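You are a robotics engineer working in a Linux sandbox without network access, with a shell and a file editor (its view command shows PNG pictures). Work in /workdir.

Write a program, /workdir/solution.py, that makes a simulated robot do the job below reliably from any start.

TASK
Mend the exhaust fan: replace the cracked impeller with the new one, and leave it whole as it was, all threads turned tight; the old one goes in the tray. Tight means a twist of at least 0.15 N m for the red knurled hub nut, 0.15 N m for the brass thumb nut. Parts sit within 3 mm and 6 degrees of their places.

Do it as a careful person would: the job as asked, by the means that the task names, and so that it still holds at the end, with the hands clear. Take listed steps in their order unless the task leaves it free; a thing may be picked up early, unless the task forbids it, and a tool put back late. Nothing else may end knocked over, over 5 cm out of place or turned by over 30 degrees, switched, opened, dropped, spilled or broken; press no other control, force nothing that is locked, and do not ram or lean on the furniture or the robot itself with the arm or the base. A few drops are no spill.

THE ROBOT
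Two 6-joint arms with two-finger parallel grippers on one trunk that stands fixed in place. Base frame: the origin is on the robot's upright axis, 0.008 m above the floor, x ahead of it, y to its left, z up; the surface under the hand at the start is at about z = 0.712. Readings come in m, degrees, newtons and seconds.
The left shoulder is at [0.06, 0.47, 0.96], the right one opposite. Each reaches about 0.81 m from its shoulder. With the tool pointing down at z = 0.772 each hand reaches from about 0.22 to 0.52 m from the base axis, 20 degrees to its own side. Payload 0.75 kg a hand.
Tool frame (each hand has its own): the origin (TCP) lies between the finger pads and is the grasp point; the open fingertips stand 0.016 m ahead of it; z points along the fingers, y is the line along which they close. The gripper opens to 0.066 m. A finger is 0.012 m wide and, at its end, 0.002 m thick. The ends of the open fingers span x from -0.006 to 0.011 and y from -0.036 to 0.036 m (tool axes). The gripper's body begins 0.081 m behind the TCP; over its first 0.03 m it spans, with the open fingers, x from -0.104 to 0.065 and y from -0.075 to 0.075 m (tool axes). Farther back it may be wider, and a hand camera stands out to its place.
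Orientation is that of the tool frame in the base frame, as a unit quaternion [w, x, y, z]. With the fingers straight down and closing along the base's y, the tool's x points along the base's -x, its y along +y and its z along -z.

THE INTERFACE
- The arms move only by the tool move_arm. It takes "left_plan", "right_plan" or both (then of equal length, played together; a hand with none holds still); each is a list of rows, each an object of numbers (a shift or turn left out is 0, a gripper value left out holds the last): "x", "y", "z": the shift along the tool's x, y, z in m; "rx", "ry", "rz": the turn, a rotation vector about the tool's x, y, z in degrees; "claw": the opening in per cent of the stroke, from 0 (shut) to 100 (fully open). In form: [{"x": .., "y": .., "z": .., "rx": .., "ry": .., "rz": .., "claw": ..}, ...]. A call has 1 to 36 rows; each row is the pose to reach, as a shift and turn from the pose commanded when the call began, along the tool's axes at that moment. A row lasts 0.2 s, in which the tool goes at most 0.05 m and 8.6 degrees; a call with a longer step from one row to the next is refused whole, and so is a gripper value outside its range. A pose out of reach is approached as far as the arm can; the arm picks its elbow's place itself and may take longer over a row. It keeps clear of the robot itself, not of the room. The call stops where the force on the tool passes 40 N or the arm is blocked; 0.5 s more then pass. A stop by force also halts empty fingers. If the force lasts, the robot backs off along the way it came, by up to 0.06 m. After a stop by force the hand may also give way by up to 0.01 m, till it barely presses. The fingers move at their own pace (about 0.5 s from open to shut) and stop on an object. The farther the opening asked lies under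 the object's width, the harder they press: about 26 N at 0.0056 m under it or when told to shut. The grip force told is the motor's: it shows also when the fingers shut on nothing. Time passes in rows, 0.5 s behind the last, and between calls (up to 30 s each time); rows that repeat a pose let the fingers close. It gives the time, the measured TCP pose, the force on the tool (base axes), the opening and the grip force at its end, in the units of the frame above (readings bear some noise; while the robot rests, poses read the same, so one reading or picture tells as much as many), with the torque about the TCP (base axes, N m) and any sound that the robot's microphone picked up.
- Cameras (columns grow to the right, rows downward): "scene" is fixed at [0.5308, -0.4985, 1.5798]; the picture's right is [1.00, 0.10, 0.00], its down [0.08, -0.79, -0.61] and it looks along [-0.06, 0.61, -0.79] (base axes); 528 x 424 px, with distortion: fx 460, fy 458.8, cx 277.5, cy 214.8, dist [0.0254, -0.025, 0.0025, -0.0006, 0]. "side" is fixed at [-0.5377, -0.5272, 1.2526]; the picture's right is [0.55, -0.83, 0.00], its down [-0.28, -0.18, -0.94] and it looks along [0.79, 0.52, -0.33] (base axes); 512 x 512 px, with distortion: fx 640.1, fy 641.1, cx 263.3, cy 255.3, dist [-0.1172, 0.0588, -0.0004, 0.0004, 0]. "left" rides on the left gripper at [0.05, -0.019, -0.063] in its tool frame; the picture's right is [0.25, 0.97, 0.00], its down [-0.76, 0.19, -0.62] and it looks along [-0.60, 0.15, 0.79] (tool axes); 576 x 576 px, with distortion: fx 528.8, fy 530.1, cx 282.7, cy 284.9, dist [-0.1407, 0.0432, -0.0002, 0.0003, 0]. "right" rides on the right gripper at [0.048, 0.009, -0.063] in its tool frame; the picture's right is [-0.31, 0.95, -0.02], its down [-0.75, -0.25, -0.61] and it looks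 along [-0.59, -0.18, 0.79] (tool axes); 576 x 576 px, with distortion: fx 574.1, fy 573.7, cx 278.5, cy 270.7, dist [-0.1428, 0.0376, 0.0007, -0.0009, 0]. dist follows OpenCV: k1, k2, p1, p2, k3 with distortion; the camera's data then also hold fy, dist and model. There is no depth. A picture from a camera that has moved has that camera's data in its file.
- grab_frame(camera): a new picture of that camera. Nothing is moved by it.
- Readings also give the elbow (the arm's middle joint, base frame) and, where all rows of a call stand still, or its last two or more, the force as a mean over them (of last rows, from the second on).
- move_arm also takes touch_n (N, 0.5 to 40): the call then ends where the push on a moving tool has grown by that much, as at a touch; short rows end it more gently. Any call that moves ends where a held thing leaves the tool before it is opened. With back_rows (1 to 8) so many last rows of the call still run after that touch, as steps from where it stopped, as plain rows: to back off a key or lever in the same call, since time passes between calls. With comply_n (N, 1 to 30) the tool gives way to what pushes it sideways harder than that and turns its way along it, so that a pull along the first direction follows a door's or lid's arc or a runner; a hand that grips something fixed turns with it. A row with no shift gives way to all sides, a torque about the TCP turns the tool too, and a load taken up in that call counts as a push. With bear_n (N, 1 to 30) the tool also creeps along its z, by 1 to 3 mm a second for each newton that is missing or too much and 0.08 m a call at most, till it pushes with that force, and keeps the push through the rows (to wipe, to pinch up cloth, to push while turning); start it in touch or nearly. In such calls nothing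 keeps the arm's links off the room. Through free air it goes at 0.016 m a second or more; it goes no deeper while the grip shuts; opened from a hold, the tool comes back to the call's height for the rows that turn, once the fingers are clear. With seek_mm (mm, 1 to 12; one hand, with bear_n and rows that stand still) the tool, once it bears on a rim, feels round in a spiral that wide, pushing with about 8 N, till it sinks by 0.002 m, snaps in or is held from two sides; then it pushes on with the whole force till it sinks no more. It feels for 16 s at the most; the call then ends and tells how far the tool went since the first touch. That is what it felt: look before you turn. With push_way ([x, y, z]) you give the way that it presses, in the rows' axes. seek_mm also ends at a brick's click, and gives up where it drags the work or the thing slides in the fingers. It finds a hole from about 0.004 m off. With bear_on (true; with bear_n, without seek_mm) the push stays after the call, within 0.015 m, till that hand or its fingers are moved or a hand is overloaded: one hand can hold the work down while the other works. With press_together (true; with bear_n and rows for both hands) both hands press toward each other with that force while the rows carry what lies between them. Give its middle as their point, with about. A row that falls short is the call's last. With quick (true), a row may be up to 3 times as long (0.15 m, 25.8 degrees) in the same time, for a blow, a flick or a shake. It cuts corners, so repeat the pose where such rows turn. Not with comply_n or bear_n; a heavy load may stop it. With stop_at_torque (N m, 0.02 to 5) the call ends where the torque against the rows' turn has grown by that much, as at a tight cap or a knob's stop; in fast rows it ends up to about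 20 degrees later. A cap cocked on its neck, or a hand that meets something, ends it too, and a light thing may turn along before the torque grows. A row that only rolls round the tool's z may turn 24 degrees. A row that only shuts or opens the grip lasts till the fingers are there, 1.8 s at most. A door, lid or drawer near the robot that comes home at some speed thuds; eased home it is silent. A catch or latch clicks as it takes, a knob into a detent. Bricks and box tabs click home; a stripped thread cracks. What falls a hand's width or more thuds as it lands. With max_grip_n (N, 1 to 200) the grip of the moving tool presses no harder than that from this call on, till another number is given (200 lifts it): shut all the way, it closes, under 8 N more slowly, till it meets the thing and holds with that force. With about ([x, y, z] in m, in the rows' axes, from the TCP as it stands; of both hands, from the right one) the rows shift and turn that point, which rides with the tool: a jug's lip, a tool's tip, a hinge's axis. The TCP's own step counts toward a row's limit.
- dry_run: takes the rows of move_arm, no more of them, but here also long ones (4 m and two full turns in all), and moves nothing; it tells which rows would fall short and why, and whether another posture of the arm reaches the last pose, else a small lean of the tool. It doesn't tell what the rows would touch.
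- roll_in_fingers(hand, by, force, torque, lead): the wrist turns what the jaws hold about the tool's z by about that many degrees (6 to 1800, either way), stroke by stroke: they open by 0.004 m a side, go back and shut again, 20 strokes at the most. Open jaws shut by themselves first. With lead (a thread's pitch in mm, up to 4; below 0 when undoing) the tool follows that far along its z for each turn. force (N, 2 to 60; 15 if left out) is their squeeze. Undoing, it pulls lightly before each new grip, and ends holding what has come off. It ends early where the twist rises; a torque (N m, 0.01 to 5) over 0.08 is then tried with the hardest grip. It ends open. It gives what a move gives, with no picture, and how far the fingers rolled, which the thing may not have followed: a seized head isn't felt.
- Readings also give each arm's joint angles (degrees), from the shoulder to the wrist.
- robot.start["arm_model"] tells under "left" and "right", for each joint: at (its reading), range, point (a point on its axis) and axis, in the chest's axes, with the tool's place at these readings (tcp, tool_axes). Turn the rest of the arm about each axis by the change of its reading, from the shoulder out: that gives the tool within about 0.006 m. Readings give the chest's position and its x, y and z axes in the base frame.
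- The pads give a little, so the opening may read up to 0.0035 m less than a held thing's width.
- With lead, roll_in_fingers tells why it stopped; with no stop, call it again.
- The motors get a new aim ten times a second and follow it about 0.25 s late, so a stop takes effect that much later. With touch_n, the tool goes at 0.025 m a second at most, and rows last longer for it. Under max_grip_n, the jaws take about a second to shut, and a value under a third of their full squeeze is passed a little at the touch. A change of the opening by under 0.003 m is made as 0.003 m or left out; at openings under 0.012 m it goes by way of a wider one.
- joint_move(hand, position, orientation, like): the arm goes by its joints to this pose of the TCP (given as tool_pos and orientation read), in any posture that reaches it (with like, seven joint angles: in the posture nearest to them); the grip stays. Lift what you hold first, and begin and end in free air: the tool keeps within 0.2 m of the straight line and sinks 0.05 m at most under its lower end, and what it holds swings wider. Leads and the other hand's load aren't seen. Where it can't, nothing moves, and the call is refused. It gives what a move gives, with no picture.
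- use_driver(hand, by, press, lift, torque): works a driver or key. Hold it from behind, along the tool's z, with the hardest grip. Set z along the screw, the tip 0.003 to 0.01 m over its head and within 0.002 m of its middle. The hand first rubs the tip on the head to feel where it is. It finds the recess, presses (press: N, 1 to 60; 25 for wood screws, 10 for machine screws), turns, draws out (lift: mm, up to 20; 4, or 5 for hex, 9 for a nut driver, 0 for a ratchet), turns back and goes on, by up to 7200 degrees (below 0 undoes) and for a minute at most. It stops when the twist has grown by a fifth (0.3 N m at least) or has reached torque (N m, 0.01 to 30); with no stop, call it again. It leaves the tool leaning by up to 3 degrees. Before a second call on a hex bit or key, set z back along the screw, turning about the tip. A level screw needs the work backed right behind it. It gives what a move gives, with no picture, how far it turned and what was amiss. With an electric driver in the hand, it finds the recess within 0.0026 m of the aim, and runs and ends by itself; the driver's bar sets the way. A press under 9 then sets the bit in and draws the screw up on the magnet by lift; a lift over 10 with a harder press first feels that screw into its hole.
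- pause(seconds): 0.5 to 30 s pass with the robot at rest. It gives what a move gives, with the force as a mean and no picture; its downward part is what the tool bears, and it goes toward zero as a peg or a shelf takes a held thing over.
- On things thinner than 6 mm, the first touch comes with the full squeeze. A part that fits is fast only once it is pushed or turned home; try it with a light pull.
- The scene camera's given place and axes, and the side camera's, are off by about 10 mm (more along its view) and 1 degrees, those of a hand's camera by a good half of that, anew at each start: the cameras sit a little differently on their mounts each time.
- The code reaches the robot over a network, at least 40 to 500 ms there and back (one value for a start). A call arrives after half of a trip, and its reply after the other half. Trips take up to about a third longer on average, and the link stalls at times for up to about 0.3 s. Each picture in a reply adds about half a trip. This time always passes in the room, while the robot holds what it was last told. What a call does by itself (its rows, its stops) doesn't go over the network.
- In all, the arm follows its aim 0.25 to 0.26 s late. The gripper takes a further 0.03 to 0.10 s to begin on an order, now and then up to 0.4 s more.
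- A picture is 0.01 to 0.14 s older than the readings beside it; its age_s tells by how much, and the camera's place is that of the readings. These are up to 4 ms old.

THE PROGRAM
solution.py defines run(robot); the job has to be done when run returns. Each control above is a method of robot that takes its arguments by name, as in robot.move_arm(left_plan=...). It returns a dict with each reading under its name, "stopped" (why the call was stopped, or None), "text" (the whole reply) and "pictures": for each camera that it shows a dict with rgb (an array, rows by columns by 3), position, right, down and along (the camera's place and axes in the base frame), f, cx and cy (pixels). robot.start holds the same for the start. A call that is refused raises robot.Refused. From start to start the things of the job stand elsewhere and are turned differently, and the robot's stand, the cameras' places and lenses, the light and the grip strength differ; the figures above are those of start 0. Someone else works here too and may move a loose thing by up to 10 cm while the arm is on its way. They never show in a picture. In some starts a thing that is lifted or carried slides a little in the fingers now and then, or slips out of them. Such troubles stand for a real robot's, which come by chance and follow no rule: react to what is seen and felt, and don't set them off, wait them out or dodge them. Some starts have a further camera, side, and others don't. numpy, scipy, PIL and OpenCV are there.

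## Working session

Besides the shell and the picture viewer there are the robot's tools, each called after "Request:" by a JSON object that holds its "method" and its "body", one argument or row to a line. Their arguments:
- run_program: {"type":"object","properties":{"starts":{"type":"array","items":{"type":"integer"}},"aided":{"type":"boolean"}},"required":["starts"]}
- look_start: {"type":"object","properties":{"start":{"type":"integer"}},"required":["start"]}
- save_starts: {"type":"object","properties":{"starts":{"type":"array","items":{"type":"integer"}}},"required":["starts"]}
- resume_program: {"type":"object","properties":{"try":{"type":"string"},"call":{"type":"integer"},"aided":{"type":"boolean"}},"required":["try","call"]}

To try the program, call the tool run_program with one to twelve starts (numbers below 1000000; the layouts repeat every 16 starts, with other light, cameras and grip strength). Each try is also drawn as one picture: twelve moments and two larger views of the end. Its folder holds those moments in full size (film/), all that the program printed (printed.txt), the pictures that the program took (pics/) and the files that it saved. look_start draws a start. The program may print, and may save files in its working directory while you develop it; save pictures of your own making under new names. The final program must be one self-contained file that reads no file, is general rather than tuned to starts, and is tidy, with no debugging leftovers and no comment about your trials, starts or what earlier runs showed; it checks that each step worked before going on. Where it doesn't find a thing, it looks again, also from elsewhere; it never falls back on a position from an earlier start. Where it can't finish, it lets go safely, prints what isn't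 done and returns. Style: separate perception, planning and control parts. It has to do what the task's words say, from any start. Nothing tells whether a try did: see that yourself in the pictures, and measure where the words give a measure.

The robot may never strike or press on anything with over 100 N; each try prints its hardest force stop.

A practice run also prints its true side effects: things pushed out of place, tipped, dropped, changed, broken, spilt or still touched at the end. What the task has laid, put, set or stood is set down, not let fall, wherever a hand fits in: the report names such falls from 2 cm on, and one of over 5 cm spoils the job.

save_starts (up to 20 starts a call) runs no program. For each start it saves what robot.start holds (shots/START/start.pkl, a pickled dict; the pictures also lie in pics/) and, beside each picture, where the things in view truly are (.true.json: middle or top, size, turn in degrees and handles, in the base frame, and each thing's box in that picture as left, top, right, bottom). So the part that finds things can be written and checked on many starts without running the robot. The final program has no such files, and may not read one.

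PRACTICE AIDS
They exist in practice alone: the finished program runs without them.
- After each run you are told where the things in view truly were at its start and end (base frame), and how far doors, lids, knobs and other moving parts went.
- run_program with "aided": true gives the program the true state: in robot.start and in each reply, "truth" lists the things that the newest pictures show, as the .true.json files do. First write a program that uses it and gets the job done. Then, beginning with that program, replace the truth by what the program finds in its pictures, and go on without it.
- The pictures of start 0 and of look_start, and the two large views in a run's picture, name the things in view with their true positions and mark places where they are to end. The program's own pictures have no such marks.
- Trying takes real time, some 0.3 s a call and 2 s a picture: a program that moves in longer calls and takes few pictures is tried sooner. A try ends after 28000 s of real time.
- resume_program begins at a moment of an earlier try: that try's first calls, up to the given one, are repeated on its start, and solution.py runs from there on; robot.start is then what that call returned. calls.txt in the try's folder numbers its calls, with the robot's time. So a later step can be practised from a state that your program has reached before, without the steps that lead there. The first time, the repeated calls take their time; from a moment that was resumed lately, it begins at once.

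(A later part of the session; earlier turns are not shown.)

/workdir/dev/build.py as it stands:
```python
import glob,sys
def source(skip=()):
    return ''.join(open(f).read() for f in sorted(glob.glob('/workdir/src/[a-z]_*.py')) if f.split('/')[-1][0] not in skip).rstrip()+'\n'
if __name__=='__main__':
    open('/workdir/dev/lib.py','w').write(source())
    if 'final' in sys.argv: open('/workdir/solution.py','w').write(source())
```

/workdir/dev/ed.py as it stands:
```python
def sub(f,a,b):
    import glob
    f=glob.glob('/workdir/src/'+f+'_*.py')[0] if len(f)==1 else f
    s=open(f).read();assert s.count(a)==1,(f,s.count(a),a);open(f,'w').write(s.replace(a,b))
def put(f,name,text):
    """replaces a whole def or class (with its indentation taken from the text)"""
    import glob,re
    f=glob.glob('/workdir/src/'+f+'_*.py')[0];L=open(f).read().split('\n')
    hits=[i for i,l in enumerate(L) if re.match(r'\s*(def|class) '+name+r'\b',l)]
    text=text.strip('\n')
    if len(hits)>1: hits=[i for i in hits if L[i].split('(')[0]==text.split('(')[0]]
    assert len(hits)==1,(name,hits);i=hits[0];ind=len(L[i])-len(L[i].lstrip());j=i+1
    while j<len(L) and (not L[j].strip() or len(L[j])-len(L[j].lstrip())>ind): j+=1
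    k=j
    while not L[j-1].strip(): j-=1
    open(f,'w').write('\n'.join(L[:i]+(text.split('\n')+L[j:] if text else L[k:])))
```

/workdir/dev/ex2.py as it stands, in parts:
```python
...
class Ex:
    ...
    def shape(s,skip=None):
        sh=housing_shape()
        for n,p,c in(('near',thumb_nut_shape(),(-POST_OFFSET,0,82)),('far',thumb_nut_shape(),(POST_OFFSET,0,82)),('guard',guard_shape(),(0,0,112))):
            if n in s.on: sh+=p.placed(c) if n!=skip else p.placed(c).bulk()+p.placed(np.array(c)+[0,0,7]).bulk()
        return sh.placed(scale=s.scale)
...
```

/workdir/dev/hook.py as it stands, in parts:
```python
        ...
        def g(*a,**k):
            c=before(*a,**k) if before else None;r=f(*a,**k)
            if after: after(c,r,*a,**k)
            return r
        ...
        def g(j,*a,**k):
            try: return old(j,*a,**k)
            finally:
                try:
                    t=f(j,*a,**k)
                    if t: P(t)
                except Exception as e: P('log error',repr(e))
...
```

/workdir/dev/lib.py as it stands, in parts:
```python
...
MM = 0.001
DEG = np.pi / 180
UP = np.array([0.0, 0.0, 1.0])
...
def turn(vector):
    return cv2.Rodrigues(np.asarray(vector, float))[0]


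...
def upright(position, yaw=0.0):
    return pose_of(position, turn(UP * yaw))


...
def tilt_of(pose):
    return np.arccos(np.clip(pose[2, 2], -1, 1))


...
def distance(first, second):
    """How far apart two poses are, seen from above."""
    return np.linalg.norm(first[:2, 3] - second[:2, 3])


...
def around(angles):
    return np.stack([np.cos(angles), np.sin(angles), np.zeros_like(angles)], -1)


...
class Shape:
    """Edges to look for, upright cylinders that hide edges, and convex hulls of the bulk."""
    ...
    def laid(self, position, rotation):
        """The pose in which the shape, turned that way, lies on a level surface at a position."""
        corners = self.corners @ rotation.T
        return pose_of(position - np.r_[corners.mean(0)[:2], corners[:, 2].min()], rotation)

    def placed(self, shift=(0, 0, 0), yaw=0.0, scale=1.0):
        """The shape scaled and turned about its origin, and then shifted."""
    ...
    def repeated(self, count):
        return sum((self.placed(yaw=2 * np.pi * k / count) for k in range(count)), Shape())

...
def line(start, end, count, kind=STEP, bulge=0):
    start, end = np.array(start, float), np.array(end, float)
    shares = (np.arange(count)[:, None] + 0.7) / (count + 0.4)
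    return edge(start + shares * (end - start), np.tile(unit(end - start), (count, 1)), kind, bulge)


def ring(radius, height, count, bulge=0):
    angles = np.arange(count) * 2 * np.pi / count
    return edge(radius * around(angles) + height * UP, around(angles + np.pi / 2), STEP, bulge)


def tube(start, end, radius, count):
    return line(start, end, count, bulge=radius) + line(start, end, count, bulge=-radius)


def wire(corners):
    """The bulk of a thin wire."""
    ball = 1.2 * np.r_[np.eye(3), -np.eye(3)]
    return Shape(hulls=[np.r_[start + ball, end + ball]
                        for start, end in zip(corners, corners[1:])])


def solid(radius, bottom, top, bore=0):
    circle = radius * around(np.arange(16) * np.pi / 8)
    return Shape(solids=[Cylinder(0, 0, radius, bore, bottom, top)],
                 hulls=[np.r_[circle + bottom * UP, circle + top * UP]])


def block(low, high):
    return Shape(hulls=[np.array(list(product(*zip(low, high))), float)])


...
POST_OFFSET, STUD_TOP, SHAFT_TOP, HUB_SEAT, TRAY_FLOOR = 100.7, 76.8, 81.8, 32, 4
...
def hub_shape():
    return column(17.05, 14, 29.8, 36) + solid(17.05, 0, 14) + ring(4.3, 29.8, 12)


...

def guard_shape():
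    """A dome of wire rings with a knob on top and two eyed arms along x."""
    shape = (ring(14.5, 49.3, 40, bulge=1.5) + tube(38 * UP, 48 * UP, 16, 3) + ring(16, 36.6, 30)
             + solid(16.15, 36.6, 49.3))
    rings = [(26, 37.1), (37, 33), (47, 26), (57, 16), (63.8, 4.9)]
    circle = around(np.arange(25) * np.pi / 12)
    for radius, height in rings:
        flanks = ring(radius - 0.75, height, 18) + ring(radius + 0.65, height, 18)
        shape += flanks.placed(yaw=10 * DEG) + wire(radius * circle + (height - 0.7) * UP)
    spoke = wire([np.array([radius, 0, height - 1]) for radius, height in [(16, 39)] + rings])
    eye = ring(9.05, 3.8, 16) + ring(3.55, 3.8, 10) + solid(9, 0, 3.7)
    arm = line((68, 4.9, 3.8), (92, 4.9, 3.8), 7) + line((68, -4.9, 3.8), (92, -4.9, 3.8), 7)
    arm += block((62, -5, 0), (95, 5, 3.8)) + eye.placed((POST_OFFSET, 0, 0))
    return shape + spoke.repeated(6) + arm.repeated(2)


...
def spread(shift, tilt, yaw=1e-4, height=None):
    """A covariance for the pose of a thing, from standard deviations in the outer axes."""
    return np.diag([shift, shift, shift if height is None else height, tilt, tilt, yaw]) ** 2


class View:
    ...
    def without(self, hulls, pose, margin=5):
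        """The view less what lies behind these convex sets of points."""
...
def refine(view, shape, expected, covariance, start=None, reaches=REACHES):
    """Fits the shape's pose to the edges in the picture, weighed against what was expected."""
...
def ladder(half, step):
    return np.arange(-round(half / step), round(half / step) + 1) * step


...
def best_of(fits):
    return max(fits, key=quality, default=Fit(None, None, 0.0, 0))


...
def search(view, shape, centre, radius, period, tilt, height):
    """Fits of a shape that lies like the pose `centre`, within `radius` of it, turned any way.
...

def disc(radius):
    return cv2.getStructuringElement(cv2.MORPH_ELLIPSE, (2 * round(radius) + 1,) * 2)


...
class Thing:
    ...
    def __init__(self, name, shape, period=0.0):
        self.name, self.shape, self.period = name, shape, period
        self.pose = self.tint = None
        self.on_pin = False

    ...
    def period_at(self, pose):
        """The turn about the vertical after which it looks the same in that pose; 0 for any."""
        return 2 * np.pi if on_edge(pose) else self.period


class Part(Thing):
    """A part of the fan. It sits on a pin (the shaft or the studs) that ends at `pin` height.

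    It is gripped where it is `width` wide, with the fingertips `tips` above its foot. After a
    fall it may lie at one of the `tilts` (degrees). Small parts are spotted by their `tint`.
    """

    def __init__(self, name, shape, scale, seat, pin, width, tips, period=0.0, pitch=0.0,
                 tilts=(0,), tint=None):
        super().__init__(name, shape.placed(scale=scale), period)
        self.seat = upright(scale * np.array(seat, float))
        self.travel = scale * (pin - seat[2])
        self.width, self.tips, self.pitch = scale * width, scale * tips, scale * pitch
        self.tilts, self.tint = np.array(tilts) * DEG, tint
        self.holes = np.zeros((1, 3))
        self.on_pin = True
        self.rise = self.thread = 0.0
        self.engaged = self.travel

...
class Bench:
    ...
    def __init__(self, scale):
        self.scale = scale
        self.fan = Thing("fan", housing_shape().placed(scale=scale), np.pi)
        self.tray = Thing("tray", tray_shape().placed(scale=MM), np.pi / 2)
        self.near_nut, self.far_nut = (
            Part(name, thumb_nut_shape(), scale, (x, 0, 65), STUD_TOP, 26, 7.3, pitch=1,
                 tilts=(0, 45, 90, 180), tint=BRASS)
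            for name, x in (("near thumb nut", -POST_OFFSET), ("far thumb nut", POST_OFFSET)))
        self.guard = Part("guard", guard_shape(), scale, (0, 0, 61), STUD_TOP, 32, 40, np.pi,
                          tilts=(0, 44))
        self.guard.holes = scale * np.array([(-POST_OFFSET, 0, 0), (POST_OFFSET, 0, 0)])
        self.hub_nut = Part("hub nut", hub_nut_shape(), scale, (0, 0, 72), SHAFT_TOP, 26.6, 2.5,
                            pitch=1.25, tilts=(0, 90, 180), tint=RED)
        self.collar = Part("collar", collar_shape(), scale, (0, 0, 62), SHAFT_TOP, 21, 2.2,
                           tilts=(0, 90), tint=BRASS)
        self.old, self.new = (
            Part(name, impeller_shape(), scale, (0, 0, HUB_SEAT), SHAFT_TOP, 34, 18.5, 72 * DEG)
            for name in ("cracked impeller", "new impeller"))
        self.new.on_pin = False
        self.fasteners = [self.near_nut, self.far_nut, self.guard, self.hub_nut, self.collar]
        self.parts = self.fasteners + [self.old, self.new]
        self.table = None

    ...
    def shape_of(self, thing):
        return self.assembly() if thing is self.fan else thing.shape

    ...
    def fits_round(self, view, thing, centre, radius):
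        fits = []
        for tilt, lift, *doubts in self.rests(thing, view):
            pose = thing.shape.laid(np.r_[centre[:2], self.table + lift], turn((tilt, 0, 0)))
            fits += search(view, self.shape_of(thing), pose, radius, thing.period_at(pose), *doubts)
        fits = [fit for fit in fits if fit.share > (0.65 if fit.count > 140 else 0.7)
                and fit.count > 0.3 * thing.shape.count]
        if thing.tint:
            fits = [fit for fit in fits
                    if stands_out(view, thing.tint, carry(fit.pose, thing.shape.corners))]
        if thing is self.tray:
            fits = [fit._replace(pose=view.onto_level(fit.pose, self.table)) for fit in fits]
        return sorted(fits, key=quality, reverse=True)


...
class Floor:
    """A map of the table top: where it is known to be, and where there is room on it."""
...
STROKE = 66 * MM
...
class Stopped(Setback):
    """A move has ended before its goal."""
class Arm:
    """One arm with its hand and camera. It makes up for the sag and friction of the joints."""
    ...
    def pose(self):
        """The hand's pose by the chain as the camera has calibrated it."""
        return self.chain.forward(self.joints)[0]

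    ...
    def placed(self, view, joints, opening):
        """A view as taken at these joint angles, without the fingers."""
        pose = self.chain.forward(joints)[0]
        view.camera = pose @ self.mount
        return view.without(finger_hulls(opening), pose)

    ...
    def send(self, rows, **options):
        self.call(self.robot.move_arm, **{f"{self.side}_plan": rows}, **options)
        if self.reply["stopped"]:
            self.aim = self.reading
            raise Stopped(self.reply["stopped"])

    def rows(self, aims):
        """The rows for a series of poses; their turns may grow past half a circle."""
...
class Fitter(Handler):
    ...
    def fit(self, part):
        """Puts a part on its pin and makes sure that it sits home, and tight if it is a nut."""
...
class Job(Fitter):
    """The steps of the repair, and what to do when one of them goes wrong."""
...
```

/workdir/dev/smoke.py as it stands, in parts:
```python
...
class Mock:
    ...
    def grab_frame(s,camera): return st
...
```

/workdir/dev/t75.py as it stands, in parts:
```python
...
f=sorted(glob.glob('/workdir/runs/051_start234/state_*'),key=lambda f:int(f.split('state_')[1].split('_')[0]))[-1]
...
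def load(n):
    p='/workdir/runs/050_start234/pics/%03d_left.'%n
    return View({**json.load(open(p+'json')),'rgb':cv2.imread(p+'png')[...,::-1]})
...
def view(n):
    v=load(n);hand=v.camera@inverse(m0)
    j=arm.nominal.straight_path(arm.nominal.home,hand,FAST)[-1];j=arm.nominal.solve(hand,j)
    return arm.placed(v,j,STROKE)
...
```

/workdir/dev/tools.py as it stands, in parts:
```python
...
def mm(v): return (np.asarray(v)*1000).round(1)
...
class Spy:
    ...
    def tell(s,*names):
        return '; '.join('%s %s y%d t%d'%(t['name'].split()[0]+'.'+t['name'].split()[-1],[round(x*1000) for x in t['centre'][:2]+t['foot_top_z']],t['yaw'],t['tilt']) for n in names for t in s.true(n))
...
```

View /workdir/v/a.png

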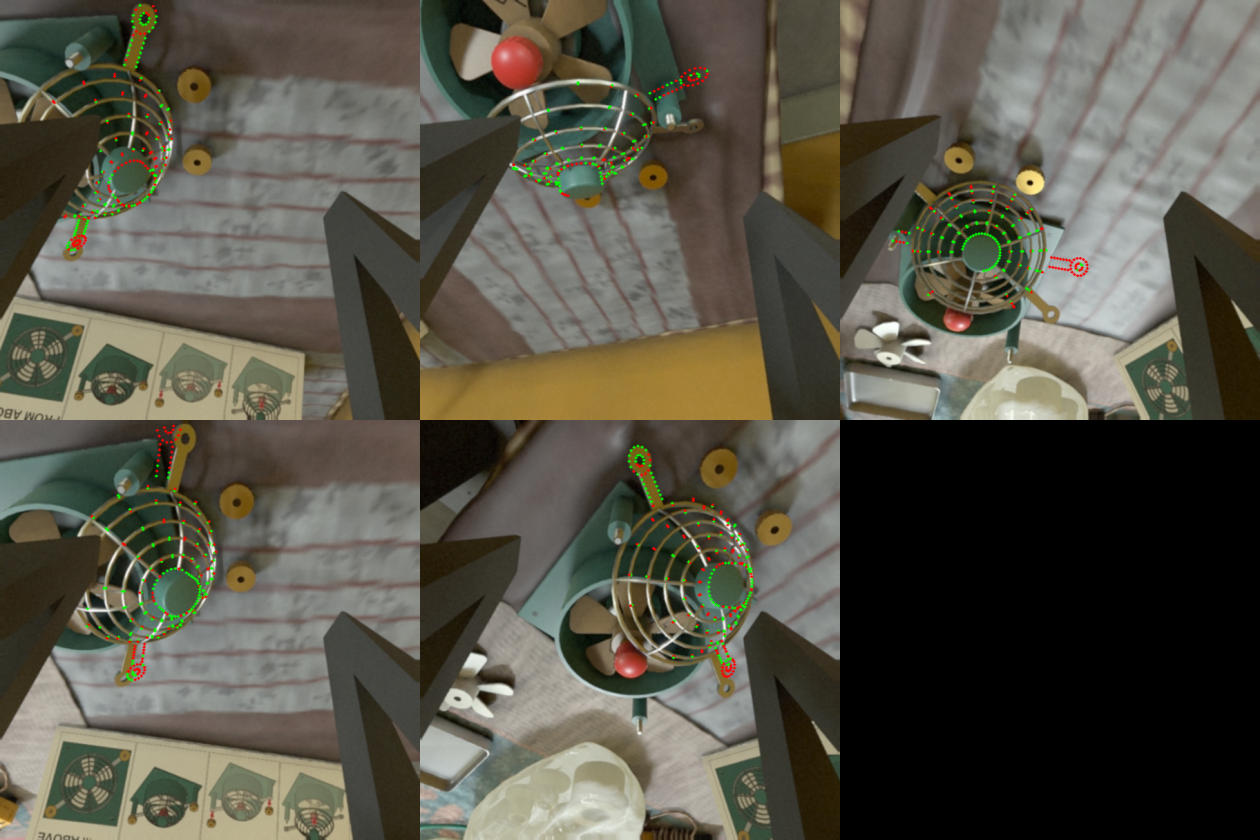

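```bash
cd /workdir/dev; cat > t76.py <<'E'
from t75 import *
sh=g.shape
core=Shape([e for e in sh.edges if np.linalg.norm(e.points[:,:2].mean(0))<20*MM],sh.solids,sh.hulls)
def spun(view,shape,fit,period):
    cov=spread(4*MM,5*DEG,5*DEG)
    return best_of(refine(view,shape,fit.pose@upright((0,0,0),a),cov) for a in ladder(period/2,5*DEG))
for n in(250,253,257,259,264):
    v=view(n)
    for o in b.parts:
        if o is not g: v=v.without(o.shape.hulls,o.pose)
    for name,s in(('full',sh),('core',core)):
        t0=time.time();pose=sh.laid(np.r_[.398,.249,b.table+3*MM],turn((44*DEG,0,0)))
        fs=sorted(search(v,s,pose,.05,2*np.pi,10*DEG,7*MM),key=quality,reverse=True)[:3];t1=time.time()
        print(n,name,s.count,['%.2f'%f.share for f in fs],[(mm(f.pose[:3,3]).round().tolist(),round(tilt_of(f.pose)/DEG),'%.2f/%d'%f[2:]) for f in [spun(v,sh,f,np.pi) for f in fs]],'%.1f %.1f'%(t1-t0,time.time()-t1))
E
timeout 500 python t76.py
```

```text
250 full 336 ['0.50', '0.46', '0.48'] [([385.0, 239.0, 779.0], 47, '0.53/128'), ([496.0, 292.0, 753.0], 48, '0.55/163'), ([538.0, 173.0, 777.0], 40, '0.56/166')] 2.7 1.4
250 core 256 ['0.68', '0.66', '0.47'] [([387.0, 237.0, 769.0], 39, '0.71/185'), ([387.0, 237.0, 769.0], 39, '0.71/185'), ([556.0, 181.0, 763.0], 40, '0.53/157')] 1.8 1.5
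253 full 336 ['0.60', '0.43', '0.45'] [([388.0, 237.0, 765.0], 39, '0.67/134'), ([509.0, 380.0, 756.0], 48, '0.55/170'), ([359.0, 228.0, 765.0], 47, '0.46/115')] 2.6 1.5
253 core 256 ['0.66', '0.62', '0.57'] [([388.0, 236.0, 766.0], 40, '0.65/129'), ([388.0, 237.0, 764.0], 40, '0.64/120'), ([384.0, 233.0, 772.0], 42, '0.62/122')] 1.7 1.4
257 full 336 ['0.56', '0.44', '0.44'] [([387.0, 234.0, 768.0], 41, '0.72/160'), ([401.0, 230.0, 768.0], 52, '0.53/120'), ([387.0, 298.0, 766.0], 43, '0.47/91')] 2.6 1.4
257 core 256 ['0.57', '0.50', '0.48'] [([397.0, 200.0, 779.0], 47, '0.60/99'), ([370.0, 331.0, 788.0], 46, '0.50/107'), ([337.0, 302.0, 786.0], 45, '0.53/100')] 1.5 1.4
259 full 336 ['0.56', '0.50', '0.49'] [([388.0, 237.0, 769.0], 39, '0.68/187'), ([390.0, 239.0, 762.0], 45, '0.49/128'), ([391.0, 238.0, 759.0], 46, '0.51/131')] 3.1 1.4
259 core 256 ['0.71', '0.70', '0.66'] [([388.0, 237.0, 769.0], 39, '0.73/198'), ([388.0, 237.0, 769.0], 39, '0.73/199'), ([388.0, 237.0, 769.0], 39, '0.73/199')] 1.8 1.5
264 full 336 ['0.51', '0.47', '0.48'] [([389.0, 238.0, 763.0], 44, '0.50/134'), ([390.0, 238.0, 766.0], 45, '0.52/139'), ([470.0, 172.0, 756.0], 44, '0.47/122')] 2.4 1.5
264 core 256 ['0.73', '0.68', '0.65'] [([387.0, 236.0, 769.0], 39, '0.74/203'), ([387.0, 236.0, 769.0], 39, '0.74/203'), ([387.0, 237.0, 769.0], 39, '0.74/203')] 1.6 1.6
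```

```bash
cd /workdir && python - <<'E'
import sys; sys.path.insert(0,'dev')
from ed import *
put('b','guard_shape','''
def guard_shape():
    """The dome with its two eyed arms along x."""
    eye = ring(9.05, 3.8, 16) + ring(3.55, 3.8, 10) + solid(9, 0, 3.7)
    arm = line((68, 4.9, 3.8), (92, 4.9, 3.8), 7) + line((68, -4.9, 3.8), (92, -4.9, 3.8), 7)
    arm += block((62, -5, 0), (95, 5, 3.8)) + eye.placed((POST_OFFSET, 0, 0))
    return dome_shape() + arm.repeated(2)
''')
sub('b','''def guard_shape():
''','''def dome_shape():
    """Wire rings and spokes with a knob on top."""
    shape = (ring(14.5, 49.3, 40, bulge=1.5) + tube(38 * UP, 48 * UP, 16, 3) + ring(16, 36.6, 30)
             + solid(16.15, 36.6, 49.3))
    rings = [(26, 37.1), (37, 33), (47, 26), (57, 16), (63.8, 4.9)]
    circle = around(np.arange(25) * np.pi / 12)
    for radius, height in rings:
        flanks = ring(radius - 0.75, height, 18) + ring(radius + 0.65, height, 18)
        shape += flanks.placed(yaw=10 * DEG) + wire(radius * circle + (height - 0.7) * UP)
    spoke = wire([np.array([radius, 0, height - 1]) for radius, height in [(16, 39)] + rings])
    return shape + spoke.repeated(6)


def guard_shape():
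''')
sub('c','''def disc(radius):
''','''def spun(view, shape, pose, period):
    """The fit of a shape whose pose is known but for the turn about its own axis."""
    covariance = spread(4 * MM, 5 * DEG, 5 * DEG)
    return best_of(refine(view, shape, pose @ upright((0, 0, 0), angle), covariance)
                   for angle in ladder(period / 2, 5 * DEG))


def disc(radius):
''')
sub('c','''        self.pose = self.tint = None
''','''        self.pose = self.tint = self.core = None
''')
sub('c','''(degrees). Small parts are spotted by their `tint`.
''','''(degrees). Small parts are spotted by their `tint`,
    large ones that lie tilted by their round `core`.
''')
sub('c','''tilts=(0,), tint=None):''','''tilts=(0,), tint=None, core=None):''')
sub('c','''        self.holes = np.zeros((1, 3))
''','''        self.core = core and core.placed(scale=scale)
        self.holes = np.zeros((1, 3))
''')
sub('c','''tilts=(0, 44))''','''tilts=(0, 25, 44), core=dome_shape())''')
sub('c','''SHAFT_TOP, 34, 18.5, 72 * DEG)
''','''SHAFT_TOP, 34, 18.5, 72 * DEG,
                 tilts=(0, 25, 44), core=hub_shape())
''')
sub('c','''            fits += search(view, self.shape_of(thing), pose, radius, thing.period_at(pose), *doubts)
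''','''            area = pose, radius, thing.period_at(pose), *doubts
            if tilt and thing.core:
                cores = sorted(search(view, thing.core, *area), key=quality)
                fits += [spun(view, thing.shape, fit.pose, thing.period) for fit in cores[-4:]]
            else:
                fits += search(view, self.shape_of(thing), *area)
''')
E
python dev/build.py; cat > dev/drops.py <<'E'
"""practice only: lets large parts fall near the fan"""
import sys; sys.path.insert(0,'/workdir/dev')
from tools import *
import lib,hook
def extra(job,spy):
    rng=np.random.default_rng(int(1e5*abs(sum(spy.start['pictures']['scene']['position']))))
    state={'r':None};left={}
    play,bring,find=Arm.play,Job.bring,Job.find
    def bring2(j,goal):
        p=j.arm.load;key=(p.name,j.step)
        state['r']=rng.uniform(.012,.1) if p.period and left.setdefault(key,2 if 'fit' in j.step else 1) and 'tray' not in j.step else None;state['key']=key
        try: bring(j,goal)
        finally: state['r']=None
    def play2(a,aims,claw=None):
        r=state['r']
        if r:
            d=[distance(x,job.bench.fan.pose)-r for x in aims];i=next((i for i in range(len(d)) if d[i]*d[0]<0),None)
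        if not r or i is None: return play(a,aims,claw)
        left[state['key']]-=1
        play(a,aims[:max(i-8,0)]);seg=aims[max(i-8,0):i+2];rows=a.rows(seg);rows[max(len(rows)-3,0)]['claw']=100*(a.load.width+8*MM)/STROKE;a.aim=seg[-1];a.send(rows)
        spy.grab_frame(camera='scene');print(spy.n,'DROPPED',a.load.name,round(1000*r),spy.tell(a.load.name,'green exhaust'))
        raise Stopped('dropped')
    def find2(j,t):
        try: find(j,t)
        except Lost:
            if t.period: raise RuntimeError('NOT FOUND '+t.name)
            raise
    steps=Job.steps
    def steps2(j):
        for name,s in steps(j):
            if name=='fit the far thumb nut': return
            j.step=name;yield name,s
    samples=Floor.samples
    Floor.samples=lambda f,near:samples(f,near)[:4]
    Arm.play,Job.bring,Job.find,Job.steps=play2,bring2,find2,steps2
def run(robot): hook.go(robot,extra=extra)
E
cp dev/drops.py solution.py
```

```text
(no output)
```

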